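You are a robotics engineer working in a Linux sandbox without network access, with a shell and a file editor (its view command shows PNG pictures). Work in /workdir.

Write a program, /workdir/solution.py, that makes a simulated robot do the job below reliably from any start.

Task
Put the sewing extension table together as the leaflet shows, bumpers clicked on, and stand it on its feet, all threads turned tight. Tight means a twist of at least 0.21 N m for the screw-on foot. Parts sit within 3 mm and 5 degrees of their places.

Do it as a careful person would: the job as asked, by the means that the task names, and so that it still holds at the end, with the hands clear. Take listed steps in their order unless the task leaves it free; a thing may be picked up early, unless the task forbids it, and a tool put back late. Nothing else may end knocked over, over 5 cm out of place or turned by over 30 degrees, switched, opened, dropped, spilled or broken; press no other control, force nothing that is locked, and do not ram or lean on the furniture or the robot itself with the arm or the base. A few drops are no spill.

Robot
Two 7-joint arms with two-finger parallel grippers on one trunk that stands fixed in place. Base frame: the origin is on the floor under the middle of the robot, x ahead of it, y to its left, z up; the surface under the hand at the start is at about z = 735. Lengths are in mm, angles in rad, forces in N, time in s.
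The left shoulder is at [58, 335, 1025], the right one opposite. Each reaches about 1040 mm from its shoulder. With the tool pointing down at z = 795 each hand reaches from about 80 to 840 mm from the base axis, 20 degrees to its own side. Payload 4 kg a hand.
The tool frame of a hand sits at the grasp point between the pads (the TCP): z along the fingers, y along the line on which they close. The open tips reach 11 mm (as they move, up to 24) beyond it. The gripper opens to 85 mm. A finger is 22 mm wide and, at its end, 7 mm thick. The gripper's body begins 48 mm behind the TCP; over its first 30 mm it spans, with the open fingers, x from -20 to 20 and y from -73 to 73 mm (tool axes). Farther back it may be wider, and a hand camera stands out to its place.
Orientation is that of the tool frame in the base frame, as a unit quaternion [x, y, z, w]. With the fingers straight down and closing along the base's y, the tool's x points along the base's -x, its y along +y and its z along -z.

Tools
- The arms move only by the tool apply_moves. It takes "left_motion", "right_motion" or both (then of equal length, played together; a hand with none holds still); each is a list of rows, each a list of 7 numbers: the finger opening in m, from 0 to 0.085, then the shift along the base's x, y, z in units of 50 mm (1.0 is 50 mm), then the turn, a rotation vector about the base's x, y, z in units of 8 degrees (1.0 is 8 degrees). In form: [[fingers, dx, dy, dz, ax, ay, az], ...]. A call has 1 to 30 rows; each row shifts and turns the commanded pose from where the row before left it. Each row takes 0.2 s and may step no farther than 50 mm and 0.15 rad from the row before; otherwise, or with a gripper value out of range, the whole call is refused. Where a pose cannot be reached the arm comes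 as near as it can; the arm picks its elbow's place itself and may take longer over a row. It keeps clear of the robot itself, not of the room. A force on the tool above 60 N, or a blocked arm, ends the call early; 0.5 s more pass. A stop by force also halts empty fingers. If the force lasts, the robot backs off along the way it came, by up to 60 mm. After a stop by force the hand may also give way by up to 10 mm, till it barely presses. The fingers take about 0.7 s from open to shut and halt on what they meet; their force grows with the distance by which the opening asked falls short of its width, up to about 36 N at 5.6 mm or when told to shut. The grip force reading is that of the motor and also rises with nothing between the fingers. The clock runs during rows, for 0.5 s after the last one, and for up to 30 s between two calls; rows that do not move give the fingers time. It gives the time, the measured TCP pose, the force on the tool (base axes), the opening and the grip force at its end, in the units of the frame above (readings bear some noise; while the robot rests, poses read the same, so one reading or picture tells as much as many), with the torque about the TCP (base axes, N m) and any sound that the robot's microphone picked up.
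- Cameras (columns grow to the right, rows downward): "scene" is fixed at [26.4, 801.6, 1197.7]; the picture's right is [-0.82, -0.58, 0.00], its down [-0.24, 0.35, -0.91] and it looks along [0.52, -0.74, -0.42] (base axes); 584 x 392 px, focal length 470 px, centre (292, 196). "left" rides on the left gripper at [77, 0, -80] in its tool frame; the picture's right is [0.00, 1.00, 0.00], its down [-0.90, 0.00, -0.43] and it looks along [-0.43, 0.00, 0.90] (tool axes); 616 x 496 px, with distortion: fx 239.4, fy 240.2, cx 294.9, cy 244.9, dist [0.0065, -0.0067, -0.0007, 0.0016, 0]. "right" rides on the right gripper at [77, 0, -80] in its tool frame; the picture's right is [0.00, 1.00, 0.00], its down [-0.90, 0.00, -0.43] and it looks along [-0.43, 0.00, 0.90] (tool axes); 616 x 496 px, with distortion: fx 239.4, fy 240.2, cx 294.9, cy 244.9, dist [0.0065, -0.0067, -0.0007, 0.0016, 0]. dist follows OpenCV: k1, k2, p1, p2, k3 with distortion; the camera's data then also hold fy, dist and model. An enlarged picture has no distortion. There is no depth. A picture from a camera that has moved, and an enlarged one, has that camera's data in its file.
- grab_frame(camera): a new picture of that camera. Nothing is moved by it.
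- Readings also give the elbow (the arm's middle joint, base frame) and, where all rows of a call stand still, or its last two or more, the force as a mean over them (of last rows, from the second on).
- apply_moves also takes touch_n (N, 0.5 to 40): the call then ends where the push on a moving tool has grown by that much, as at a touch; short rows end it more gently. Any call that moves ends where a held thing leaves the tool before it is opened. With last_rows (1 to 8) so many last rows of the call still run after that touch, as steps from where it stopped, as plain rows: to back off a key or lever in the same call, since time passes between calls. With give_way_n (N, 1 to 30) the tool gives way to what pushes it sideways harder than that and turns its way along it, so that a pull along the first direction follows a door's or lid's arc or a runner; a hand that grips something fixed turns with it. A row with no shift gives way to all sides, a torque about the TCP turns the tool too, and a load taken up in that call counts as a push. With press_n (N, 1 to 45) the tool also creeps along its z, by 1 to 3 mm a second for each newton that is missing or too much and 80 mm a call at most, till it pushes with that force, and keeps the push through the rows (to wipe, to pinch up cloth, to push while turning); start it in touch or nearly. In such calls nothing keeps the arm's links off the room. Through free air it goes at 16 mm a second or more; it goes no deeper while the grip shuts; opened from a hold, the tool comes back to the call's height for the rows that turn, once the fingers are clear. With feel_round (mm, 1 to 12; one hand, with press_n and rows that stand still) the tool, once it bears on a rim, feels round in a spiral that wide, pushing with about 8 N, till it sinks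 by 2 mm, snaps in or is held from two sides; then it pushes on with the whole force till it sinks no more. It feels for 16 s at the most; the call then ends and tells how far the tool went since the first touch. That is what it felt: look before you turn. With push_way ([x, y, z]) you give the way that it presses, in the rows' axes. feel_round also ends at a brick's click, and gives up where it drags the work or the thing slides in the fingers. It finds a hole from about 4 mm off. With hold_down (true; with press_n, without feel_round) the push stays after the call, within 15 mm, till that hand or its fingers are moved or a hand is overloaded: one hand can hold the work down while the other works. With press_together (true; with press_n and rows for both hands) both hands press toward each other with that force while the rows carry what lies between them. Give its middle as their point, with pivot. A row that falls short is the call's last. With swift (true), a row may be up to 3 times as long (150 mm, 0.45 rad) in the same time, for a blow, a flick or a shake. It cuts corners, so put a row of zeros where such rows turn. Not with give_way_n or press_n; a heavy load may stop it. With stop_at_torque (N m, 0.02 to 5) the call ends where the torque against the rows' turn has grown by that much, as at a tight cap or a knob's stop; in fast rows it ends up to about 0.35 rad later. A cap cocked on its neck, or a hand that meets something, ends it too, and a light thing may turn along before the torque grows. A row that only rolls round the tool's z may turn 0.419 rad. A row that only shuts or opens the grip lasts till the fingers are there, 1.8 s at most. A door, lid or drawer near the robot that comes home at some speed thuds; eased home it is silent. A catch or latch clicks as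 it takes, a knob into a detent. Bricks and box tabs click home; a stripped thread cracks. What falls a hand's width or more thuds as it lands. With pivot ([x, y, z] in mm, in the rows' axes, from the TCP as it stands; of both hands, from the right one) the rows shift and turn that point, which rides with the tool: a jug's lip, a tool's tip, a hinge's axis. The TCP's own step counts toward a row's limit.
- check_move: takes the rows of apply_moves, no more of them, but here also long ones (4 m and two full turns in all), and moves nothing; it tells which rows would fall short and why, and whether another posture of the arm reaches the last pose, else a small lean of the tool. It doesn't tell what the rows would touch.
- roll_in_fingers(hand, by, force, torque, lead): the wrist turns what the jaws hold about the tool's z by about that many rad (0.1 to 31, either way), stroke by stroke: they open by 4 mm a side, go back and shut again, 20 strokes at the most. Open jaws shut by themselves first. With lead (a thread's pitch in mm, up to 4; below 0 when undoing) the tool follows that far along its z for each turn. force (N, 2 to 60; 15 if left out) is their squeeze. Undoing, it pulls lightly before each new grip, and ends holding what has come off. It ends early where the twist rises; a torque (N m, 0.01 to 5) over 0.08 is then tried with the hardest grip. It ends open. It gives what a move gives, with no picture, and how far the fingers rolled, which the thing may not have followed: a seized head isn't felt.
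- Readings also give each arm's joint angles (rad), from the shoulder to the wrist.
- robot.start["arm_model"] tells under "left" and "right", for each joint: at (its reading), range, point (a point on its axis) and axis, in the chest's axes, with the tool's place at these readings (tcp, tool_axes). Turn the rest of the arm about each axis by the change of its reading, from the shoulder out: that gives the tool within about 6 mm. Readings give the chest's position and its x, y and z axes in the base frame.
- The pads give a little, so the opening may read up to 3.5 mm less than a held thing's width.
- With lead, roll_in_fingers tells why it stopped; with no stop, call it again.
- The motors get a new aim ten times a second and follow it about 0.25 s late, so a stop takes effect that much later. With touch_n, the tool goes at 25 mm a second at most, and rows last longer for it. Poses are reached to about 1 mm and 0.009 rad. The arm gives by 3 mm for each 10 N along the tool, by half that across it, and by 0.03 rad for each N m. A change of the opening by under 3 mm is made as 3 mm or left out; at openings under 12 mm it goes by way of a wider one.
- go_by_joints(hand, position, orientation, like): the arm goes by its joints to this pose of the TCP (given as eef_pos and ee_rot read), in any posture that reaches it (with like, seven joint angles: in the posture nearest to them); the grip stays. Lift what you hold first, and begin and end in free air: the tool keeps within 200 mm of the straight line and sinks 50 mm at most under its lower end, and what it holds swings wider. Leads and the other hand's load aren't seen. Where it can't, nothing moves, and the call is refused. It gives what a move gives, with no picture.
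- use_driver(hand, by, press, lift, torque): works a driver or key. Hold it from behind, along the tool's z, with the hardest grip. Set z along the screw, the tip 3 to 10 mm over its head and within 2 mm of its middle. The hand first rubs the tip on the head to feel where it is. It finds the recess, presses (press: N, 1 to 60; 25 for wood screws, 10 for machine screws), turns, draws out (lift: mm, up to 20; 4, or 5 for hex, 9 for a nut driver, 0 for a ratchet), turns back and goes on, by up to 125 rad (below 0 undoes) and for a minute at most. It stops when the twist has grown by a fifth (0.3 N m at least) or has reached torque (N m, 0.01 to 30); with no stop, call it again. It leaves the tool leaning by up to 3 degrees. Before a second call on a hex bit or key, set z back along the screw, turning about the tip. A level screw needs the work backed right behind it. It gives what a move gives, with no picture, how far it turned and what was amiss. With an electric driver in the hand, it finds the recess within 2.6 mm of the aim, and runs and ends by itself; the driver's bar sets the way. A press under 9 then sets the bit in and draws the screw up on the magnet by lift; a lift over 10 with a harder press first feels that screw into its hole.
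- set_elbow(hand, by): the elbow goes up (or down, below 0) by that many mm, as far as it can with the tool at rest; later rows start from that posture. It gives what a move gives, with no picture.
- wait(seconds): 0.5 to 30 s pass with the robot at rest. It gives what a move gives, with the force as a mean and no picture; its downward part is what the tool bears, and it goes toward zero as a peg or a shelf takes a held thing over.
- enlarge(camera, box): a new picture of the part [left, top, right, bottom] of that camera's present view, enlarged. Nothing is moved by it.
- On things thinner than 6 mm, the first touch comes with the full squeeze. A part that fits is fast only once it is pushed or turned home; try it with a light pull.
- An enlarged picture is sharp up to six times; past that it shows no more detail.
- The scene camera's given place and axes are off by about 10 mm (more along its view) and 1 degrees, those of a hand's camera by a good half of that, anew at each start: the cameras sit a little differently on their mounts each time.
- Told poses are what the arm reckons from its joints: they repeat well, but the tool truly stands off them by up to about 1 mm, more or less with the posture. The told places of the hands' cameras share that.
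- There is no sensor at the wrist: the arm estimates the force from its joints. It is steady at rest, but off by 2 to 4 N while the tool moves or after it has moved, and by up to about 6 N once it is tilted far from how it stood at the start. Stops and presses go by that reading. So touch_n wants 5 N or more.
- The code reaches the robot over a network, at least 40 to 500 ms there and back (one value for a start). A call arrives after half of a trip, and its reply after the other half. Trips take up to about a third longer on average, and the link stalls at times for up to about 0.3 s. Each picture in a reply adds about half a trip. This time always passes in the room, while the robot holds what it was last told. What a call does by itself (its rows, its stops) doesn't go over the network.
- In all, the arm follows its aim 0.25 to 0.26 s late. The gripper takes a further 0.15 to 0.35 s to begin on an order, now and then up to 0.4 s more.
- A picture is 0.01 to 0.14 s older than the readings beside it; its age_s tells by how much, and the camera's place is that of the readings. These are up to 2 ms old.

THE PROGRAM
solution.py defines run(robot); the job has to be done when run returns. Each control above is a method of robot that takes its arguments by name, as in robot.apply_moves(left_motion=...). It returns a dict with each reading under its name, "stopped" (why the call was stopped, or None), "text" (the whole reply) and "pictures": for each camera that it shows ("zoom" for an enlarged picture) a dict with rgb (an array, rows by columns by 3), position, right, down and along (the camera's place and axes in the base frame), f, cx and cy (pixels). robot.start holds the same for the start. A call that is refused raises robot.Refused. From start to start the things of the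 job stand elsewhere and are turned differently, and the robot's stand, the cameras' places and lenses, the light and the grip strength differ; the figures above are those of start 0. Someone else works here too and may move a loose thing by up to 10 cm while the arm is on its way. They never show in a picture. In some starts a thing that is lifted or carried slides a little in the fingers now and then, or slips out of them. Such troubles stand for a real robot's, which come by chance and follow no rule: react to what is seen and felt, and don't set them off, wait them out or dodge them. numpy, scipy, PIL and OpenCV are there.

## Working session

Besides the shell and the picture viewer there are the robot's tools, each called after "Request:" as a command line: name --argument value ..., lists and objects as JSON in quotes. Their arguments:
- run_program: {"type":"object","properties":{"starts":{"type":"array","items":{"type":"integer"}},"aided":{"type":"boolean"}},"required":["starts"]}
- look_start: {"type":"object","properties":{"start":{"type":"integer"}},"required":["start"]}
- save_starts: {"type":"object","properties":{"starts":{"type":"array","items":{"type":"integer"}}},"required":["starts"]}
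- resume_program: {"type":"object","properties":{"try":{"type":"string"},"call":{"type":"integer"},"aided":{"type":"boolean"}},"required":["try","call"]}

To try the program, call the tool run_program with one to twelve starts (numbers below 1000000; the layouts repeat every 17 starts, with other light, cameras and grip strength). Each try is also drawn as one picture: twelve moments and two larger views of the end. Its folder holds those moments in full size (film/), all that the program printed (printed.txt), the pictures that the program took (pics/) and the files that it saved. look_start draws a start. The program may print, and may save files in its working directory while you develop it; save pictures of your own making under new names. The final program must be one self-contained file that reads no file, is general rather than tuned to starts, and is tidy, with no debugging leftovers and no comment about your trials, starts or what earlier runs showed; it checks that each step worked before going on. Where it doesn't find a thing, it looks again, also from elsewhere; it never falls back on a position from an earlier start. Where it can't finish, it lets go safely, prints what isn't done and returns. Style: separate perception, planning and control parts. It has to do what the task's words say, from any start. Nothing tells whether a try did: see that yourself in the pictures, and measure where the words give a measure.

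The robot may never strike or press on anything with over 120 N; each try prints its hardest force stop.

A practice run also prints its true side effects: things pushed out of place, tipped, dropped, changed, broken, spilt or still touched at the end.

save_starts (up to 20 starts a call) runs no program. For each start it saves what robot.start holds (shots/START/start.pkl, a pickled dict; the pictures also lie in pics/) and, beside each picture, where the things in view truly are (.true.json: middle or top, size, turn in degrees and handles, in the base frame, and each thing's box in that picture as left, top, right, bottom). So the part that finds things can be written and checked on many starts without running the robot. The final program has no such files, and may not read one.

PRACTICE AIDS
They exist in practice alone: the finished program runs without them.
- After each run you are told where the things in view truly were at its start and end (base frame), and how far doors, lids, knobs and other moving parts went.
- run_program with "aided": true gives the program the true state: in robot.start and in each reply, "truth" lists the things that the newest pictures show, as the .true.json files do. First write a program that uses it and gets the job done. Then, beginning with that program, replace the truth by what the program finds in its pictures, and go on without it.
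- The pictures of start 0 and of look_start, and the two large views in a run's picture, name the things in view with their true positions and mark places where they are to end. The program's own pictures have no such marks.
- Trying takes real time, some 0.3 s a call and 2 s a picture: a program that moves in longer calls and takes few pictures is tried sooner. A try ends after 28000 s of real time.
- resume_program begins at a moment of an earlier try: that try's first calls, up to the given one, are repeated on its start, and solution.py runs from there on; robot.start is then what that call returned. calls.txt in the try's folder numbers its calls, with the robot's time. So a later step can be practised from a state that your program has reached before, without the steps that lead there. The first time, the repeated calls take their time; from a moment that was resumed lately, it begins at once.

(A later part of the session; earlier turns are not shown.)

```bash
cd /workdir; cat dev/src/20_views.py dev/src/22_fitting.py
```

```text
# ======================================================================================
# Perception: cameras and pictures
# ======================================================================================

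def told_pose(picture):
    return Pose(picture["position"], axes(np.array(picture["along"]), picture["right"]))


class Lens:
    def __init__(self, picture):
        self.focal = np.array([picture["f"], picture.get("fy", picture["f"])])
        self.centre = np.array([picture["cx"], picture["cy"]]) - 0.5
        self.distortion = np.array(picture.get("dist", np.zeros(5)), float)
        self.size = np.array(picture["rgb"].shape[1::-1])

    def bend(self, flat):
        k1, k2, p1, p2, _ = self.distortion
        square = np.minimum(np.sum(flat ** 2, axis=-1, keepdims=True), 4)
        radial = square * (k1 + k2 * square) + 2 * (flat @ (p2, p1))[..., None]
        return flat * radial + square * np.array([p2, p1])

    def project(self, points):
        flat = points[..., :2] / np.maximum(points[..., 2:], 1e-3)
        return (flat + self.bend(flat)) * self.focal + self.centre

    def rays(self, pixels):
        seen = (pixels - self.centre) / self.focal
        flat = seen - self.bend(seen - self.bend(seen))
        return np.concatenate([flat, np.ones_like(flat[..., :1])], axis=-1)


class Camera:
    """A hand's camera: its told mount on the tool, and how far it truly sits off that."""

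    def __init__(self, picture, tool):
        self.lens, self.error = Lens(picture), Pose()
        self.mount, self.samples = tool.inverse() @ told_pose(picture), 1
        self.white = np.ones(3, np.float32)

    def note(self, picture, tool):
        """Averages the noise of the readings out of the told mount."""
        self.samples += 1
        mount = tool.inverse() @ told_pose(picture)
        self.mount = self.mount.shifted((mount.p - self.mount.p) / self.samples).turned(
            turn_of(mount.R @ self.mount.R.T) / self.samples)

    def pose(self, tool):
        return tool @ self.mount @ self.error


class View:
    """One picture, with the place of its camera and the pixels that the hands leave free."""

    def __init__(self, picture, camera, opening, other_hand):
        self.rgb, self.lens, self.camera = picture["rgb"], Lens(picture), camera
        self.told, self.opening, self.other_hand = told_pose(picture), opening, other_hand
        self.channels = {}

    @property
    def pose(self):
        return self.told @ self.camera.error

    @property
    def tool(self):
        return self.told @ self.camera.mount.inverse()

    def project(self, points):
        return self.lens.project(self.pose.take(points))

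    def grain(self, points):
        """The width of a pixel at these points."""
        return np.maximum(self.pose.take(points)[..., 2], 1) / self.lens.focal[0]

    def channel(self, name):
        """A one-channel picture in which things of the named tint have high values."""
        if name not in self.channels:
            self.channels[name] = self.free_pixels() if name == "free" else self.tinted(name)
        return self.channels[name]

    def tinted(self, name):
        red, green, blue = cv2.split(self.rgb.astype(np.float32) / self.camera.white)
        grey = (red + green + blue) / 3
        if name == "red":
            return (red - np.maximum(green, blue)) / (grey + 25)
        if name == "teal":
            return (np.minimum(green, blue) - red) / (grey + 12)
        if name == "dark":
            return -np.log(grey + 10)
        return grey / 100

    def free_pixels(self):
        mask = np.ones(self.lens.size[::-1], np.uint8)
        for tool, opening in ((self.tool, self.opening), self.other_hand):
            hand = self.pose.inverse() @ tool
            for patch in hand_patches(round(opening)):
                points = hand.put(patch)
                points = points[length(points[:, :2]) < 4 * points[:, 2]]
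                if len(points) > 2:
                    cv2.fillConvexPoly(mask, cv2.convexHull(np.int32(self.lens.project(points).round())), 0)
        margin = 3 + 2 * int(self.lens.focal[0] / 150)
        return cv2.erode(mask, np.ones((margin, margin), np.uint8), borderValue=0).astype(np.float32)

    def sample(self, name, pixels):
        grid = np.clip(pixels, -9, 9999).astype(np.float32).reshape(len(pixels), -1, 2)
        border = cv2.BORDER_CONSTANT if name == "free" else cv2.BORDER_REPLICATE
        values = cv2.remap(self.channel(name), grid, None, cv2.INTER_LINEAR, borderMode=border)
        return values.reshape(pixels.shape[:-1])

    def read(self, name, points):
        return self.sample(name, self.project(points))

    def sees(self, points):
        return self.read("free", points) > 0.99
# ======================================================================================
# Perception: fitting shapes to the edges in pictures
# ======================================================================================

FREE, FIXED = 1e3, 1e-6
PROPPED = (5, 5, 5, 0.3, 0.3, FIXED)
ON_A_FLOOR = (FREE, FREE, FIXED, FIXED, FIXED, 1)
LEAST_CONTRAST = {"light": 0.04, "dark": 0.08, "red": 0.1, "teal": 0.07}


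def straight_edges(corners, step, trim):
    """Points and outward normals round an anticlockwise polygon, its corners left out."""
    corners = np.column_stack([corners, np.zeros(len(corners))])
    points, outward = [], []
    for a, b in zip(corners, np.roll(corners, -1, axis=0)):
        run = spread(trim, length(b - a) - trim, step)
        points += list(a + run[:, None] * unit(b - a))
        outward += [np.cross(unit(b - a), Z)] * len(run)
    return np.array(points), np.array(outward)


def rectangle(x, y):
    return [(-x, -y), (x, -y), (x, y), (-x, y)]


@dataclass
class Slab:
    """A flat shape, known by the outline of the face that is turned to the camera."""

    points: np.ndarray
    outward: np.ndarray
    faces: tuple
    tint: str
    signed: bool        # whether it always has more of its tint than what lies round it
    with_walls: bool    # whether edges count that have their wall in view

    def edges(self, eye):
        """Points on the edges that show from the eye, their directions and outward normals."""
        keep = self.with_walls | (np.sum((eye - self.points) * self.outward, axis=1) < 0)
        face = max(self.faces) if eye[2] > np.mean(self.faces) else min(self.faces)
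        return self.points[keep] + face * Z, np.cross(Z, self.outward[keep]), self.outward[keep]


@dataclass
class Turned:
    """A round shape made of cylinders on one axis, known by its silhouette."""

    solids: list
    tint: str
    signed: bool = True

    def edges(self, eye):
        found, ring = [], circle(40)
        for solid in self.solids:
            radius, _, half = solid.half
            pieces = []
            for end in (-1, 1):
                rim = solid.pose.p + radius * ring + end * half * Z
                wall_shows = np.sum((eye - rim) * ring, axis=1) > 0
                keep = wall_shows != (end * (eye - rim)[:, 2] > 0)
                pieces.append(np.stack([rim, np.cross(Z, ring), ring + end * Z], axis=1)[keep])
            if length(level(eye)) > radius:
                aside = np.arccos(radius / length(level(eye)))
                count = int(2 * half * length(level(unit(eye))) / 2)
                heights = (np.arange(count) + 0.5) * 2 * half / max(count, 1) - half
                for normal in heading(np.arctan2(eye[1], eye[0]) + np.array([-aside, aside])):
                    side = solid.pose.p + radius * normal + heights[:, None] * Z
                    pieces.append(np.stack(np.broadcast_arrays(side, Z, normal), axis=1))
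            pieces = np.vstack(pieces)
            others = [other for other in self.solids if other is not solid]
            found.append(pieces[~hidden(others, eye, eye + 2 * (pieces[:, 0] - eye), 0)])
        return np.vstack(found).transpose(1, 0, 2)


def brace_shape():
    points, outward = straight_edges(rectangle(140, 11), 4, 3)
    holes = [x * X + BRACE_HOLE_RADIUS * circle(16) for x in BRACE_HOLES]
    return Slab(np.vstack([points] + holes), np.vstack([outward] + [-circle(16)] * 2), (-4, 4), "light", False, True)


TOP_OUTLINE = [(-150, -110), (150, -110), (150, -45), (50, -45), (50, 45), (150, 45), (150, 110), (-150, 110)]
TOP_SHAPE = Slab(*straight_edges(TOP_OUTLINE, 4, 16), (-PLATE, 0), "light", True, False)
BOARD_SHAPE = Slab(*straight_edges(rectangle(*BOARD_HALF), 10, 8), (-BOARD_THICKNESS, 0), "dark", True, False)
SHAPES = {kind: brace_shape() if kind is BRACE else Turned(kind.solids, kind.tint) for kind in KINDS}


@dataclass
class Sightings:
    """Edges that were found in one view: each is a plane through the camera's centre."""

    view: View
    points: np.ndarray      # on the shape, in its frame
    planes: np.ndarray      # normals, in the camera's frame
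    contrast: np.ndarray
    grain: np.ndarray
    sought: int
    swells: bool            # whether blur may have made the whole outline a pixel wider or narrower

    def misses(self, pose):
        misses = np.sum(self.view.pose.take(pose.put(self.points)) * self.planes, axis=1)
        if self.swells and len(misses):
            misses -= np.clip(np.mean(np.percentile(misses, (25, 50, 75))), -self.grain, self.grain)
        return misses


def sight_edges(shape, pose, view, reach, screens):
    """Looks for the shape's edges within `reach` of where its pose puts them."""
    eye = view.pose.p
    local, along, outward = shape.edges(pose.take(eye))
    points = pose.put(local)
    if len(points) == 0:
        return None
    shows = view.sees(points)
    shows[shows] = ~hidden(screens, eye, points[shows] + 2 * unit(eye - points[shows]), 1.0)
    if shows.sum() < 5:
        return None
    local, points, along, outward = local[shows], points[shows], along[shows] @ pose.R.T, outward[shows] @ pose.R.T
    pixels, grain = view.project(points), view.grain(points)
    tangent = unit(view.project(points + 0.1 * along) - pixels)
    normal = tangent[:, ::-1] * (1, -1)
    normal *= np.sign(np.sum((view.project(points + 0.1 * outward) - pixels) * normal, axis=1))[:, None]

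    step, counts = np.maximum(reach / grain / 8, 0.6), np.arange(-13, 14)
    width = np.clip(1 / grain, 1, 4)[:, None, None] * np.array([-1, -0.5, 0, 0.5, 1])
    grid = (pixels[:, None, None] + normal[:, None, None] * (step[:, None] * counts)[..., None, None]
            + tangent[:, None, None] * width[..., None])
    profile = view.sample(shape.tint, grid).mean(axis=-1)
    slope = -5 * ndimage.gaussian_filter1d(profile, 1.4, axis=1, order=1)[:, 2:-2]
    slope = slope if shape.signed else abs(slope)
    before, here, after, counts = slope[:, :-2], slope[:, 1:-1], slope[:, 2:], counts[3:-3]
    nearness = np.exp(-(counts * step[:, None] / np.maximum(reach / grain, 2)[:, None]) ** 2)
    merit = np.sqrt(np.maximum(here, 0)) * nearness * (here >= before) * (here > after)
    best = np.arange(len(merit)), merit.argmax(axis=1)
    before, here, after = before[best], here[best], after[best]
    offset = counts[best[1]] + 0.5 * (before - after) / np.minimum(before - 2 * here + after, -1e-9)
    good = (merit[best] > 0) & (here > LEAST_CONTRAST[shape.tint])
    found = (pixels + normal * (offset * step)[:, None])[good]
    planes = unit(np.cross(view.lens.rays(found), view.lens.rays(found + normal[good, ::-1] * (1, -1))))
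    return Sightings(view, local[good], planes, here[good], grain[good], len(points), isinstance(shape, Turned))


@dataclass
class Fit:
    pose: Pose
    match: float = 0.0      # the share of the edges in view that were found where the pose puts them
    contrast: float = 0.0   # their mean contrast, in units of the least that counts
    count: int = 0
    doubt: float = FREE     # how loosely the edges pin down the shape's middle


def fit_shape(shape, guess, views, reaches, freedom, screens=(), camera=None):
    """Moves a shape from a guess until its edges lie on those in the pictures.

    `freedom` is how far it may shift and turn along its own axes. A camera that is given has its
    mounting error fitted too.
    """
    stiffness = np.diag(np.r_[freedom, [8, 8, 8, 0.03, 0.03, 0.03] if camera else []] ** -2.0)
    change = np.r_[np.zeros(6), np.r_[camera.error.p, turn_of(camera.error.R)] if camera else []]
    pose = guess
    for reach in reaches:
        sightings = [s for s in (sight_edges(shape, pose, view, reach, screens) for view in views) if s]
        if not sightings:
            return Fit(pose)
        for _ in range(3):
            normal, pull = stiffness.copy(), -stiffness @ change
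            for s in sightings:
                eye, points, misses = s.view.pose, pose.put(s.points), s.misses(pose)
                planes = s.planes @ eye.R.T
                slopes = [planes @ guess.R, np.cross(points - pose.p, planes) @ guess.R]
                if camera:
                    slopes += [-s.planes, -np.cross(eye.take(points), s.planes)]
                slopes = np.hstack(slopes)
                weights = 0.1 / (np.maximum(reach / 5, 0.08 + 0.25 * s.grain) ** 2 + misses ** 2)
                normal += slopes.T @ (slopes * weights[:, None])
                pull -= slopes.T @ (weights * misses)
            change += np.linalg.solve(normal, pull)
            pose = guess @ Pose(change[:3], turn(change[3:6]))
            if camera:
                camera.error = Pose(change[6:9], turn(change[9:]))
    near = [abs(s.misses(pose)) < 0.45 + 0.5 * s.grain for s in sightings]
    count, sought = sum(n.sum() for n in near), sum(s.sought for s in sightings)
    contrast = sum(np.sqrt(s.contrast[n] / LEAST_CONTRAST[shape.tint]).sum() for s, n in zip(sightings, near))
    doubt = np.sqrt(np.linalg.eigvalsh(np.linalg.inv(normal)[:3, :3]).max())
    return Fit(pose, count / sought, (contrast / sought) ** 2, int(count), doubt)
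```

```bash
cd /workdir; cat dev/src/24_searching.py dev/src/26_locating.py
```

```text
# ======================================================================================
# Perception: searching the bench
# ======================================================================================

class Plan:
    """A level grid over the bench, on to which pictures are laid."""

    def __init__(self, centre, half, step):
        xs, ys = (np.arange(-h, h + step / 2, step) for h in half)
        self.points = centre.put(np.stack(np.meshgrid(xs, ys, [0.0], indexing="ij"), axis=-1)[:, :, 0])
        self.centre, self.step = centre, step

    def blend(self, views, tint, rise, respond):
        """The mean response of the views at a height above the grid, and how many see each point."""
        total, count = 0.0, 0.0
        for view in views:
            pixels = view.project(self.points + rise * Z)
            free = cv2.erode(view.sample("free", pixels), np.ones((5, 5)))[..., None]
            total = total + free * np.atleast_3d(respond(view.sample(tint, pixels)))
            count = count + free
        return total / (count + 0.5), count[..., 0]


def search_outline(shape, views, height, yaws):
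    """The level pose at a height where a shape's outline best matches the pictures."""
    plan, kernel_half = Plan(Pose((480, 50, height)), (440, 720), 4.0), int(length(shape.points).max() / 4) + 2

    def rise(image):
        slopes = np.stack(np.gradient(cv2.GaussianBlur(image, (0, 0), 1.2)), axis=-1)
        return slopes / (length(slopes)[..., None] + 0.02)

    slopes = plan.blend(views, shape.tint, 0, rise)[0].astype(np.float32)
    best = (-np.inf, None)
    for yaw in yaws:
        matrix = turn(yaw * Z)
        cells = tuple(np.round(shape.points @ matrix.T / plan.step).astype(int)[:, :2].T + kernel_half)
        score = 0
        for axis in range(2):
            kernel = np.zeros((2 * kernel_half + 1,) * 2, np.float32)
            kernel[cells] = -(shape.outward @ matrix.T)[:, axis]
            score = score + cv2.filter2D(slopes[..., axis], -1, kernel, borderType=cv2.BORDER_CONSTANT)
        if score.max() > best[0]:
            best = (score.max(), Pose(plan.points[np.unravel_index(score.argmax(), score.shape)], matrix))
    return best[1]


def find_board(views):
    guess = search_outline(BOARD_SHAPE, views, BENCH_HEIGHT + BOARD_THICKNESS, np.arange(-30, 31, 1.5) * DEG)
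    return fit_shape(BOARD_SHAPE, guess, views, (14, 10, 7, 5), ON_A_FLOOR)


def find_top(views, height):
    guess = search_outline(TOP_SHAPE, views, height, np.arange(0, 360, 3) * DEG)
    return fit_shape(TOP_SHAPE, guess, views, (14, 10, 7, 5), ON_A_FLOOR)


def leaflet_pose(board, setback, yaw):
    return board @ Pose((setback, 0, -BOARD_THICKNESS), turn(yaw * Z) @ turn(LEAFLET_LEAN * Y))


def leaflet_room(pose, left=-900, right=900):
    """The room that a leaflet takes up between two ends, with some to spare."""
    return Box.spanning((-6, 200), (left - 15, right + 15), (-100, LEAFLET_HEIGHT + 10)).moved(pose)


def find_leaflet(board, views):
    """The room taken up by the leaning plane on which the views agree about a print; None if there is none."""
    step = 7.0
    ys, span = np.arange(-480, 481, step), int(LEAFLET_WIDTH / step)
    grid = np.stack(np.meshgrid([0.0], ys, np.arange(50, LEAFLET_HEIGHT, step), indexing="ij"), axis=-1)[0]

    def agreement(setback, yaw):
        """For each place along the plane, how well the views agree over a leaflet's width."""
        points, total, squares, count = leaflet_pose(board, setback, yaw).put(grid), 0.0, 0.0, 0.0
        for view in views:
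            pixels = view.project(points)
            free, image = cv2.erode(view.sample("free", pixels), np.ones((3, 3))), view.sample("dark", pixels)
            detail = free * np.tanh(8 * (cv2.GaussianBlur(image, (0, 0), 0.7) - cv2.GaussianBlur(image, (0, 0), 2)))
            total, squares, count = total + detail, squares + detail ** 2, count + free
        columns = ((total ** 2 - squares - 0.04 * count * (count - 1)) / (count ** 2 + 1)).mean(axis=1)
        return ndimage.uniform_filter1d(columns, span, mode="constant")

    views = sorted(views, key=lambda view: -view.sees(leaflet_pose(board, 260, 0).put(grid[20:-20])).sum())[:10]
    best = 270.0, 0.0
    for setbacks, yaws in ((spread(-80, 80, 7), spread(-21, 21, 3)), (spread(-6, 6, 2), spread(-2, 2, 1))):
        best = max(itertools.product(best[0] + setbacks, best[1] + yaws * DEG), key=lambda guess: agreement(*guess).max())
    printed = agreement(*best)
    if printed.max() < 0.02:
        return None
    middles = ys[printed > 0.98 * printed.max()]
    return leaflet_room(leaflet_pose(board, *best), middles[0] - LEAFLET_WIDTH / 2, middles[-1] + LEAFLET_WIDTH / 2)


def calibrate(camera, top, views):
    """Finds how a camera sits on its mount, and its colour cast, from views of the top."""
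    fit = fit_shape(TOP_SHAPE, top, views, (12, 8, 5, 3, 2, 1, 1), (FREE, FREE, 3, 0.002, 0.002, 1), camera=camera)
    face, colours = fit.pose.put([(x, y, 0) for x in range(-100, 21, 20) for y in range(-60, 61, 20)]), []
    for view in views:
        columns, rows = view.project(face)[view.sees(face)].round().astype(int).T
        colours += [colour / colour.mean() for colour in view.rgb[rows, columns] if 60 < colour.max() < 245]
    if colours:
        camera.white = np.median(colours, axis=0).astype(np.float32)
    return fit


def find_spots(plan, views, tint, radius, longest, rises, most):
    """The points, strongest first, where the views agree on a spot of a tint and size."""
    width, span = (2 * int(size / plan.step) + 1 for size in (radius, longest))
    disc = cv2.getStructuringElement(cv2.MORPH_ELLIPSE, (width, width)).astype(np.float32)

    def stand_out(image):
        excess = np.minimum(*(cv2.morphologyEx(image, cv2.MORPH_TOPHAT, np.ones(line, np.uint8))
                              for line in ((span, 3), (3, span))))
        return cv2.filter2D(np.tanh(excess / (5 * LEAST_CONTRAST[tint])), -1, disc / disc.sum())

    volume = np.array([plan.blend(views, tint, rise, stand_out)[0][..., 0] for rise in rises])
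    strength, layer = volume.max(axis=0), volume.argmax(axis=0)
    strength = cv2.GaussianBlur(strength, (0, 0), 0.25 * radius / plan.step)
    peaks = (strength > 0.1) & (strength == ndimage.maximum_filter(strength, width + 2))
    points = plan.points[peaks] + np.array(rises)[layer[peaks], None] * Z
    return points[np.argsort(-strength[peaks])[:most]]


def resting_poses(scene, kind, point):
    """The ways in which a round part may rest near a point, each with its freedom."""
    ups = (Z,) if len(kind.solids) == 1 else (Z, -Z)
    floors = {round(scene.floor_at(point + shift), 1) for shift in 12 * circle(8)}
    for floor in floors:
        for up in ups:
            yield Pose(point, axes(up, X)).at_height(floor + kind.height / 2), (FREE, FREE, 0.5, 0.02, 0.02, FIXED)
        for way in circle(8)[:4 * len(ups)]:
            yield Pose(point, axes(way, Z)).at_height(floor + kind.width / 2), (0.5, FREE, FREE, 1, 0.03, FIXED)
    if len(floors) > 1:
        downhill = unit(-sum(way * scene.floor_at(point + 15 * way) for way in circle(16)))
        for up in ups:
            tipped = Pose(point, axes(up, downhill)).turned(30 * DEG * np.cross(Z, downhill))
            yield tipped.at_height(np.mean(list(floors)) + 0.6 * kind.height), (FREE, FREE, 3, 0.1, 0.15, FIXED)


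def merit(fit):
    return fit.match * fit.contrast ** 0.25 if fit.count > 15 else 0.0


def recognise(scene, kind, point, views, reaches):
    """The best fit of a round part near a point."""
    views = sorted((view for view in views if view.sees(point[None])[0]), key=lambda view: view.grain(point))[:5]
    return max((fit_shape(SHAPES[kind], guess, views, reaches, freedom)
                for guess, freedom in resting_poses(scene, kind, point)), key=merit)


def find_round_parts(scene, plan, views, kind, wanted):
    rises = np.array([-BOARD_THICKNESS, 0]) + min(kind.width, kind.height) / 2
    spots = find_spots(plan, views, kind.tint, kind.width / 2, max(kind.width, kind.height), rises, 30)
    spots = [spot for spot in spots if gap(scene.things(), spot[None]) > 4]
    return [recognise(scene, kind, spot, views, (14, 9, 5, 3, 2)) for spot in spots[:2 * wanted + 4]]


def find_braces(plan, views):
    """Fits a brace to each pair of dark spots that lie as far apart as its holes."""
    spots, fits = find_spots(plan, views, "dark", BRACE_HOLE_RADIUS, 10, (-1, 3, 8, 13), 100), []
    for a, b in itertools.combinations(spots, 2):
        if abs(length(b - a) - np.ptp(BRACE_HOLES)) < 4:
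            guess = Pose((a + b) / 2, axes(np.cross(b - a, np.cross(Z, b - a)), b - a)).shifted(-BRACE.height / 2 * Z)
            near = [view for view in views if view.sees(guess.p[None])[0]]
            if fit_shape(SHAPES[BRACE], guess, near, (3,), (3, 3, 2, 0.01, 0.02, 0.02)).match > 0.25:
                fits.append(fit_shape(SHAPES[BRACE], guess, views, (4, 3, 2, 2), (5, 5, 5, 0.3, 0.1, 0.1)))
    return fits
# ======================================================================================
# Perception: locating the top and the parts
# ======================================================================================

SOME_MERIT, GOOD_MERIT = 0.5, 0.8
HOLE_MARK = 0.18


def locate_top(scene, views, screens=()):
    """The top's pose, found from its last known one; None if it is not there."""
    fit = fit_shape(TOP_SHAPE, scene.top, views, (9, 6, 3, 2, 1, 1), (FREE, FREE, 2, 0.002, 0.002, 1),
                    scene.things() + list(screens))
    if fit.match > 0.6 and fit.doubt < 0.5:
        return Pose(fit.pose.p, axes(Z, fit.pose.x))
    return None


def list_loose_parts(scene, views):
    """Notes in the scene the parts that are neither fitted nor held, as far as the views show them."""
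    plan, scene.loose = Plan(scene.board, WORK_AREA, 2.0), []
    for kind in (BUMPER, LEG, BRACE, FOOT):
        wanted = scene.missing(kind)
        if wanted == 0:
            continue
        fits = find_braces(plan, views) if kind is BRACE else find_round_parts(scene, plan, views, kind, wanted)
        for fit in sorted(fits, key=merit, reverse=True):
            ruled_out = any(length(fit.pose.p - point) < 12 for point in scene.blanks)
            if (scene.missing(kind) and merit(fit) > (GOOD_MERIT if ruled_out else SOME_MERIT)
                    and gap(scene.things(), fit.pose.p[None]) > 3):
                # From afar, squat parts look much alike however they lie: a closer look will tell.
                scene.loose.append(Part(kind, fit.pose if kind.reversible else Pose(fit.pose.p)))


def closed_end(scene, part, views):
    """The direction of the end without a hole, as far as an end shows; otherwise None."""
    sightings = []
    for end, view in itertools.product((-1, 1), views):
        face = part.pose.shifted(end * part.pose.z * part.kind.height / 2)
        rings = face.put(np.array([1.5, 0.36 * part.kind.width])[:, None, None] * circle(12))
        squareness = end * face.z @ unit(view.pose.p - face.p)
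        covered = hidden(scene.surfaces() + scene.things(but=part), view.pose.p, rings, 0.5)
        if squareness > 0.25 and view.sees(rings).all() and not covered.any():
            middle, rim = np.median(view.read("dark", rings), axis=1)
            sightings.append((squareness, end, abs(middle - rim)))
    if not sightings:
        return None
    _, end, mark = max(sightings)
    return part.pose.z * (-end if mark > HOLE_MARK else end)


def upside_down(pose):
    return pose.turned(np.pi * pose.x)


def examine_round_part(scene, part, views):
    shape, screens = SHAPES[part.kind], scene.things(but=part)

    def best_of(guesses, reaches):
        fits = [(fit_shape(shape, guess, views, reaches, freedom, screens), freedom) for guess, freedom in guesses]
        return max(fits, key=lambda entry: merit(entry[0]))

    fit, _ = best_of([(part.pose, PROPPED), *resting_poses(scene, part.kind, part.pose.p)],
                     (14, 9, 5, 3, 2))
    way = None if part.kind.reversible else closed_end(scene, Part(part.kind, fit.pose), views)
    way = fit.pose.z * np.sign(fit.pose.z @ part.pose.z + 1e-9) if way is None else way
    guesses = [(guess if guess.z @ way > 0 else upside_down(guess), freedom)
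               for guess, freedom in resting_poses(scene, part.kind, fit.pose.p)]
    fit, freedom = best_of(guesses, (6, 4, 3, 2))
    if merit(fit) < GOOD_MERIT:
        free = fit_shape(shape, fit.pose, views, (6, 4, 3, 2), PROPPED, screens)
        if merit(free) > 1.5 * merit(fit):
            fit, freedom = free, PROPPED
    return fit_shape(shape, fit.pose, views, (2, 1.5), freedom, screens)


def examine_brace(scene, part, views):
    shape, screens = SHAPES[BRACE], scene.things(but=part)
    fit = fit_shape(shape, part.pose, views, (5, 4, 3, 2, 1.5), (FREE, FREE, 5, 0.3, 0.1, 0.1), screens)
    if abs(fit.pose.x[2]) > 1 * DEG or abs(fit.pose.y[2]) > 6 * DEG:
        return fit
    flat = Pose(fit.pose.p, axes(Z, fit.pose.x))
    return fit_shape(shape, flat, views, (2, 1.5, 1), (FREE, FREE, 2, FIXED, FIXED, 0.1), screens)


def examine(scene, part, views):
    """A loose part's pose as close views show it; None if it is not there."""
    fit = (examine_brace if part.kind is BRACE else examine_round_part)(scene, part, views)
    if merit(fit) < SOME_MERIT or fit.doubt > 2.5:
        return None
    return upside_down(fit.pose) if part.kind.reversible and fit.pose.z[2] < 0 else fit.pose


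def locate_load(kind, pose, view, freedom):
    """Fits the held part in one view. The fit's pose is in the tool frame."""
    fit = fit_shape(SHAPES[kind], view.tool @ pose, [view], (4, 3, 2, 1, 1), freedom)
    fit.pose = view.tool.inverse() @ fit.pose
    return fit


def offset_from_seat(scene, seat, views):
    """How far a part lies from its seat, in the top's frame; None if it does not show there."""
    pose = scene.top @ seat.pose
    screens = placed([solid for other in scene.seats if other.filled and other is not seat
                      for solid in placed(other.kind.solids, other.pose)], scene.top)
    fit = fit_shape(SHAPES[seat.kind], pose, views, (8, 5, 3, 2, 1), (0.4, 0.4, 10, 0.005, 0.005, 0.005), screens)
    return pose.take(fit.pose.p) if merit(fit) > SOME_MERIT else None
```

```bash
cd /workdir; cat dev/src/30_routes.py dev/src/32_grips.py dev/src/34_transfers.py
```

```text
# ======================================================================================
# Planning: room and routes
# ======================================================================================

CARRY_HEIGHT = 105.0    # of the lowest point of hand and load, above the board
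LOOKOUT_HEIGHT = BENCH_HEIGHT + 265
TRUNK = Box.spanning((-150, 120), (-280, 280), (0, 1100))


def downward(point, facing):
    """A tool pose with the fingers straight down and the camera toward `facing`."""
    return Pose(point, axes(-Z, facing))


def park_pose(arm):
    """Where a hand waits: drawn in, and on the left, where there is no wall, also swung aside."""
    bearing, facing = (40 * DEG, -Y) if arm.side == "left" else (0.0, Y)
    return downward(level(arm.chain.shoulder) + 290 * heading(bearing) + (LOOKOUT_HEIGHT + 20) * Z, facing)


def carry_pose(scene, pose, skin):
    """The pose straight above a given one in which hand and load clear all that stands about."""
    if scene.board is None:
        return pose
    lowest = pose.put(skin)[:, 2].min()
    return pose.shifted(Z * max(0.0, scene.board.p[2] + CARRY_HEIGHT - lowest))


def arm_gap(arm, joints, other_joints):
    """The room between the two arms, hands and cameras included."""
    def balls(chain, posture):
        hand = chain.forward(posture)[0].put([(0, 0, -20), (0, 30, -75), (0, -30, -75), (0, 0, -140),
                                              (55, 0, -108), (35, 0, -180)])
        return np.vstack([chain.bones(posture), hand])
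    mine, theirs = balls(arm.chain, joints), balls(arm.other.chain, other_joints)
    return length(mine[:, None] - theirs).min() - 2 * ARM_RADIUS


class Router:
    """Finds ways through free air for one arm, with what it holds."""

    def __init__(self, scene, arm):
        self.scene, self.arm = scene, arm
        self.skin = arm.skin()
        self.walls = [TRUNK]
        if scene.board is None:
            self.walls.append(Box.spanning((150, 1500), (-1500, 1500), (0, BENCH_HEIGHT + 190)))
        else:
            self.walls += scene.keep_off() + scene.surfaces() + scene.things()

    def room(self, joints):
        tool = self.arm.chain.forward(joints)[0]
        return min(gap(self.walls, tool.put(self.skin)), arm_gap(self.arm, joints, self.arm.other.joints))

    def is_clear(self, start, end, need):
        count = int(abs(end - start) @ (40, 40, 10, 30, 15, 15, 8)) + 3
        return all(self.room(joints) > need for joints in np.linspace(start, end, count)[1:-1])

    def route(self, start, end, need=None, depth=2):
        """Postures that lead from start to end with room to spare; None if none is found."""
        chain = self.arm.chain
        if need is None:
            need = min(12.0, self.room(start) - 2, self.room(end) - 2)
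        if self.is_clear(start, end, need):
            return [end]
        if depth == 0:
            return None
        middle = (start + end) / 2
        tool = chain.forward(middle)[0]
        inward = unit(level(chain.shoulder + 380 * X - tool.p))
        for rise, pull in ((30, 0), (30, 60), (90, 0), (90, 120), (160, 160)):
            via = chain.reach(tool.shifted(rise * Z + pull * inward), middle)
            if via is not None and self.room(via) > need:
                first = self.route(start, via, need, depth - 1)
                second = first and self.route(via, end, need, depth - 1)
                if second:
                    return first + second
        return None
# ======================================================================================
# Planning: grips
# ======================================================================================

FLOOR_ROOM = 1.5        # left between the finger tips and what lies under them
SLACKS = (8.0, 4.0)     # left between each open finger and the part
MOST_LEAN = 61 * DEG
GRIP_DEPTH = {BUMPER: 5.0, BRACE: 2.4, LEG: 4.0, FOOT: 6.9}     # of the finger tips below the middle


@dataclass
class Grip:
    tool: Pose          # where the tool takes the part
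    part: Pose          # the part in the tool frame
    width: float        # between the pads
    slack: float
    up: np.ndarray      # the direction in the part's frame that points up when it is let go
    turns_left: int = 0
    cost: float = 0.0

    @property
    def opening(self):
        return self.width + 2 * self.slack


def is_ready(part):
    """Whether a part stands as it will be fitted."""
    return angle_between(part.pose.z, Z) < 4 * DEG


def facings(kind, frame):
    """The ways in which an upright part's x may point within a frame without changing its look."""
    return [frame.x, -frame.x] if kind is BRACE else circle(24)


def upright_grips(part):
    """Sets of grips from which a part can be fitted, best first. Those in a set differ only in their facing."""
    kind = part.kind
    for slack, offset in itertools.product(SLACKS, (0, 25, -25, 50, -50) if kind is BRACE else (0,)):
        tool = downward((offset, 0, tip_reach(kind.width) - GRIP_DEPTH[kind]), X)
        yield [Grip(Pose(part.pose.p, axes(Z, facing)) @ tool, tool.inverse(), kind.width, slack, Z)
               for facing in facings(kind, part.pose)]


def grip_frames(part):
    """Ways to come at a part: a pose of the part that looks like its own, the tool's axes in it, and a cost."""
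    pose = part.pose
    if part.kind is BRACE:
        for sign, offset, roll, lean in itertools.product((-1, 1), range(-90, 91, 30), (0, 8, -8, 15, -15), (0, 15, -15)):
            frame = downward(offset * X, sign * X).turned(roll * DEG * X).turned(lean * DEG * Y)
            yield pose, frame, abs(offset) / 15 + abs(roll) / 6 + abs(lean) / 10
        return
    if abs(pose.z[2]) > np.cos(6 * DEG):
        ways = [(Pose(pose.p, axes(pose.z, facing)), Y) for facing in circle(16)]
    else:
        ways = [(Pose(pose.p, axes(pose.z, Z)), across) for across in (Y, -Y, Z, -Z)[:4 if abs(pose.z[2]) < 0.2 else 2]]
    for (pose, across), lean in itertools.product(ways, np.array([0, 15, -15, 30, -30, 38, -38, 45, -45, 52, -52]) * DEG):
        down = np.cross(across, np.cross(across, Z @ pose.R))
        yield pose, Pose(R=axes(down, np.cross(across, down))).turned(lean * across), 4 * abs(lean) + 5 * lean ** 4


def resting_ups(kind, across):
    """The directions in a part's frame that may point up when it is set down from a grip.

    Each comes with the number of quarter turns that the part then still needs.
    """
    if kind is BRACE:
        return [(np.cross(X, across) * np.sign(across[1]), 0)]
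    lying = [(X, 1), (-X, 1)]
    return lying if abs(across[2]) > 0.5 else [(Z, 0), (-Z, 0 if kind.reversible else 2)] + lying


def extent(kind, way):
    """How far a part reaches from its middle along a direction of its frame."""
    return (kind.skin @ way).max()


def contact_points(kind, frame):
    """For each pad, the points of a part on which it can bear, in a frame with the tool's axes."""
    body = kind.solids[0]
    if kind is BRACE:
        return frame.take(np.array([[(frame.p[0], y, z) for z in spread(-3.5, 3.5, 0.5)] for y in (-11, 11)]))
    if abs(frame.y[2]) > 0.5:
        return frame.take(np.vstack([share * body.half[0] * circle(16) for share in (0.6, 0.85)]))[None]
    return frame.take(body.pose.put(np.clip(spread(-1, 1, 0.05) * body.half[2], -9, 9)[:, None] * Z))[None]


def deepest_grip(kind, frame, floors, width, slack):
    """Slides the tool from a frame at the part to where its pads cover most while its tips clear the floors.

    All is in the part's frame. Gives the tool's pose and the share of a full hold.
    """
    alongs = [0.0] if kind is BRACE else spread(-12, 12, 1.5)
    along, depth = (grid.reshape(-1, 1, 1) for grid in np.meshgrid(alongs, spread(-8, 12, 0.5)))
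    tips = along * X + depth * Z
    corners = np.array([(x, sign * y, 0) for x in (-PAD_HALF_WIDTH, 0, PAD_HALF_WIDTH) for sign in (-1, 1)
                        for y in (width / 2, width / 2 + 7, width / 2 + slack + 7)])
    clear = np.min([floor.distance(frame.put(tips + corners)).min(axis=1) for floor in floors], axis=0) >= FLOOR_ROOM
    contacts = contact_points(kind, frame)
    inside = np.minimum(PAD_HALF_WIDTH - abs(contacts[..., 0] - along), depth - contacts[..., 2])
    hold = np.clip(inside / 2, 0, 1).mean(axis=2).min(axis=1) * clear
    best = np.argmax(hold - 0.004 * abs(along).ravel())
    return Pose(frame.put(tips[best, 0] - tip_reach(width) * Z), frame.R), hold[best]


def free_grips(scene, part):
    """The grips by which a part can be shifted or turned, best first."""
    kind, grips = part.kind, []
    for pose, frame, cost in grip_frames(part):
        width, floors = 2 * extent(kind, frame.y), placed(scene.surfaces(), pose.inverse())
        for (up, turns_left), slack in itertools.product(resting_ups(kind, frame.y), SLACKS):
            last_lean = angle_between(-frame.z, up)
            if last_lean > MOST_LEAN:
                continue
            last_floor = Box.spanning((-300, 300), (-300, 300), (-50, 0)).moved(resting_frame(kind, up, frame.y))
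            tool, hold = deepest_grip(kind, frame, floors + [last_floor], width, slack)
            if hold > 0.25:
                grips.append(Grip(pose @ tool, tool.inverse(), width, slack, up, turns_left,
                                  cost + 12 * (1 - hold) - 0.5 * slack + 5 * last_lean ** 4))
    return sorted(grips, key=lambda grip: (grip.turns_left, grip.cost))


def resting_frame(kind, up, across):
    """The floor's frame in that of a part which rests with a direction up."""
    return Pose(-up * extent(kind, -up), axes(up, across))
# ======================================================================================
# Planning: which hand takes which part where
# ======================================================================================

EASY_RADIUS = 470.0     # the distance from its shoulder at which a hand works best


@dataclass
class Transfer:
    """The carrying of one part by one hand."""

    arm: "Arm"
    part: Part
    grip: Grip
    seat: Seat
    direct: bool        # whether the part goes straight on to its seat, or is set down first
    receiver: "Arm"     # the arm that is to fit it
    first_sight: Fit = None


class Berths:
    """Rates the poses in which an arm could work, coming down on them from above."""

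    def __init__(self, scene, arm, but=None, other_joints=None):
        self.scene, self.arm = scene, arm
        self.things, self.surfaces = scene.things(but) + scene.keep_off() + [TRUNK], scene.surfaces()
        self.other_joints = arm.other.chain.reach(park_pose(arm.other)) if other_joints is None else other_joints

    def posture(self, tool):
        """The joint angles above a pose, if the arm can go down to it without nearing the other one."""
        chain = self.arm.chain
        low = chain.reach(tool)
        high = None if low is None else chain.reach(carry_pose(self.scene, tool, hand_skin(30)))
        if high is None or abs(high - low).max() > 0.7:
            return None
        return high if min(arm_gap(self.arm, joints, self.other_joints) for joints in (low, high)) > 15 else None

    def cost(self, tool, opening):
        """How awkward a pose is for a hand with this opening; infinite if it is out of the question."""
        joints = self.posture(tool)
        if joints is None:
            return np.inf
        points = tool.put(hand_skin(opening))
        room = min(gap(self.things, points + rise * Z) for rise in (0, 15, 35, 70))
        if room < 2.5 or gap(self.surfaces, points) < 0.5:
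            return np.inf
        return 40 / room + 0.5 * abs(joints - self.arm.joints)[4:].sum() + (strain(self.arm, tool.p) / 150) ** 2

    def best(self, tools, opening, extra=lambda tool: 0.0):
        """The least awkward of some poses; None if none will do."""
        costs = [self.cost(tool, opening) for tool in tools]
        costs = [cost + extra(tool) if cost < np.inf else cost for cost, tool in zip(costs, tools)]
        return tools[int(np.argmin(costs))] if min(costs, default=np.inf) < np.inf else None


def strain(arm, point):
    """How far a point lies from where an arm works best."""
    return abs(length(level(point - arm.chain.shoulder)) - EASY_RADIUS)


def awkwardness(scene, arm, part, seat):
    return strain(arm, part.pose.p) ** 4 + strain(arm, scene.top.put(seat.pose.p)) ** 4


def seated_tool(scene, seat, facing, part_in_tool):
    """The tool's pose when a held part is in its seat with its x toward `facing`."""
    return Pose(scene.top.put(seat.pose.p), axes(Z, facing)) @ part_in_tool.inverse()


def plan_mounting(scene, transfer):
    """The tool's pose in which a part is best put on its seat; None if there is none."""
    seat, grip, berths = transfer.seat, transfer.grip, Berths(scene, transfer.arm, but=transfer.part)
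    tools = [seated_tool(scene, seat, facing, grip.part) for facing in facings(seat.kind, scene.top)]
    if seat.kind is FOOT:
        tools = [tool for tool in tools if berths.posture(tool) is not None]
        rolls = {tool: free_roll(berths, tool, grip.opening) for tool in tools}
        return berths.best([tool for tool in tools if rolls[tool] > 2], grip.opening, lambda tool: -10 * rolls[tool])
    return berths.best(tools, grip.opening, lambda tool: -tool.x @ unit(level(scene.top.p - tool.p)))


def free_spots(scene, transfer):
    """Points on level floors with room round them, best for both arms of a transfer first."""
    grid = scene.board.put([(x, y, 0) for x in spread(-125, 125, 25) for y in spread(-350, 350, 25)])
    things = scene.things(but=transfer.part) + scene.keep_off()
    room = np.min([solid.distance(grid + 10 * Z) for solid in things], axis=0)
    costs = [max(strain(transfer.receiver, point) - 90, 0) + max(strain(transfer.arm, point) - 160, 0)
             + 0.03 * length(point - transfer.part.pose.p) + max(60 - length(point - transfer.part.pose.p), 0)
             - min(space, 120) for point, space in zip(grid, room)]
    for point in grid[np.argsort(costs)]:
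        floors = [scene.floor_at(point + shift) for shift in (22 if transfer.part.kind is BRACE else 36) * circle(8)]
        if np.ptp(floors) < 0.5:
            yield level(point) + floors[0] * Z


def plan_setting_down(scene, transfer):
    """The tool's pose in which a part is best set down; None if there is none."""
    kind, grip = transfer.part.kind, transfer.grip
    berths, receiving = (Berths(scene, arm, but=transfer.part) for arm in (transfer.arm, transfer.receiver))
    resting = resting_frame(kind, grip.up, grip.part.R[1]).inverse()
    for spot in itertools.islice(free_spots(scene, transfer), 60):
        tools = []
        for facing in circle(12) @ scene.board.R.T:
            pose = Pose(spot, axes(Z, facing)) @ resting
            points = pose.put(kind.skin)
            if (gap(berths.things, points) > 6 and gap(berths.surfaces, points) > -0.3
                    and any(receiving.posture(downward(spot + 30 * Z, way)) is not None for way in (facing, -facing))):
                tools.append(pose @ grip.part.inverse())
        best = berths.best(tools, grip.opening)
        if best is not None:
            return best
    return None


def plan_fitting(scene, arm, part, seat):
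    """A transfer that takes a part straight to a seat; None if the arm cannot do that."""
    berths = Berths(scene, arm, but=part)
    for grips in upright_grips(part):
        costs = [berths.cost(grip.tool, grip.opening) for grip in grips]
        transfer = Transfer(arm, part, grips[int(np.argmin(costs))], seat, True, arm)
        if min(costs) < np.inf and plan_mounting(scene, transfer) is not None:
            return transfer
    return None


def receiver_for(scene, arms, part, seat):
    """The arm that is best able to put a part on a seat; None if neither is."""
    for arm in sorted(arms, key=lambda arm: strain(arm, scene.top.put(seat.pose.p))):
        if any(plan_mounting(scene, Transfer(arm, part, grips[0], seat, True, arm)) for grips in upright_grips(part)):
            return arm
    return None


def plan_shifting(scene, arms, part, seat):
    """A transfer that turns a part toward upright, or takes it to a better place; None if there is none."""
    receiver = receiver_for(scene, (arms[0], arms[0].other), part, seat)
    if receiver is None:
        return None
    berths = [Berths(scene, arm, but=part) for arm in arms]
    for _, grips in itertools.groupby(free_grips(scene, part), key=lambda grip: grip.turns_left):
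        options = [(grip.cost + each.cost(grip.tool, grip.opening), Transfer(each.arm, part, grip, seat, False, receiver))
                   for grip in grips for each in berths]
        for cost, transfer in sorted(options, key=lambda option: option[0])[:6]:
            if cost < np.inf and plan_setting_down(scene, transfer) is not None:
                return transfer
    return None


def plan_for(scene, arms, part, seats):
    """The best transfer of one part by one of the arms, the first of the seats being preferred."""
    if is_ready(part):
        for seat in seats:
            for arm in sorted(arms, key=lambda arm: awkwardness(scene, arm, part, seat)):
                transfer = plan_fitting(scene, arm, part, seat)
                if transfer:
                    return transfer
    return plan_shifting(scene, arms, part, seats[0])


def plan_next(scene, arms, kind):
    """The next transfer toward filling the seats of a kind; None if there is none."""
    parts, seats = [part for part in scene.loose if part.kind is kind], scene.open_seats(kind)
    costs = np.array([[min(awkwardness(scene, arm, part, seat) for arm in arms) for seat in seats]
                      for part in parts]).reshape(len(parts), len(seats))
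    pairs = [(parts[i], seats[j]) for i, j in zip(*optimize.linear_sum_assignment(costs))]
    for part, seat in sorted(pairs, key=lambda pair: -pair[0].pose.p[1]):
        transfer = plan_for(scene, arms, part, [seat] + [other for other in seats if other is not seat])
        if transfer:
            return transfer
    return None
```

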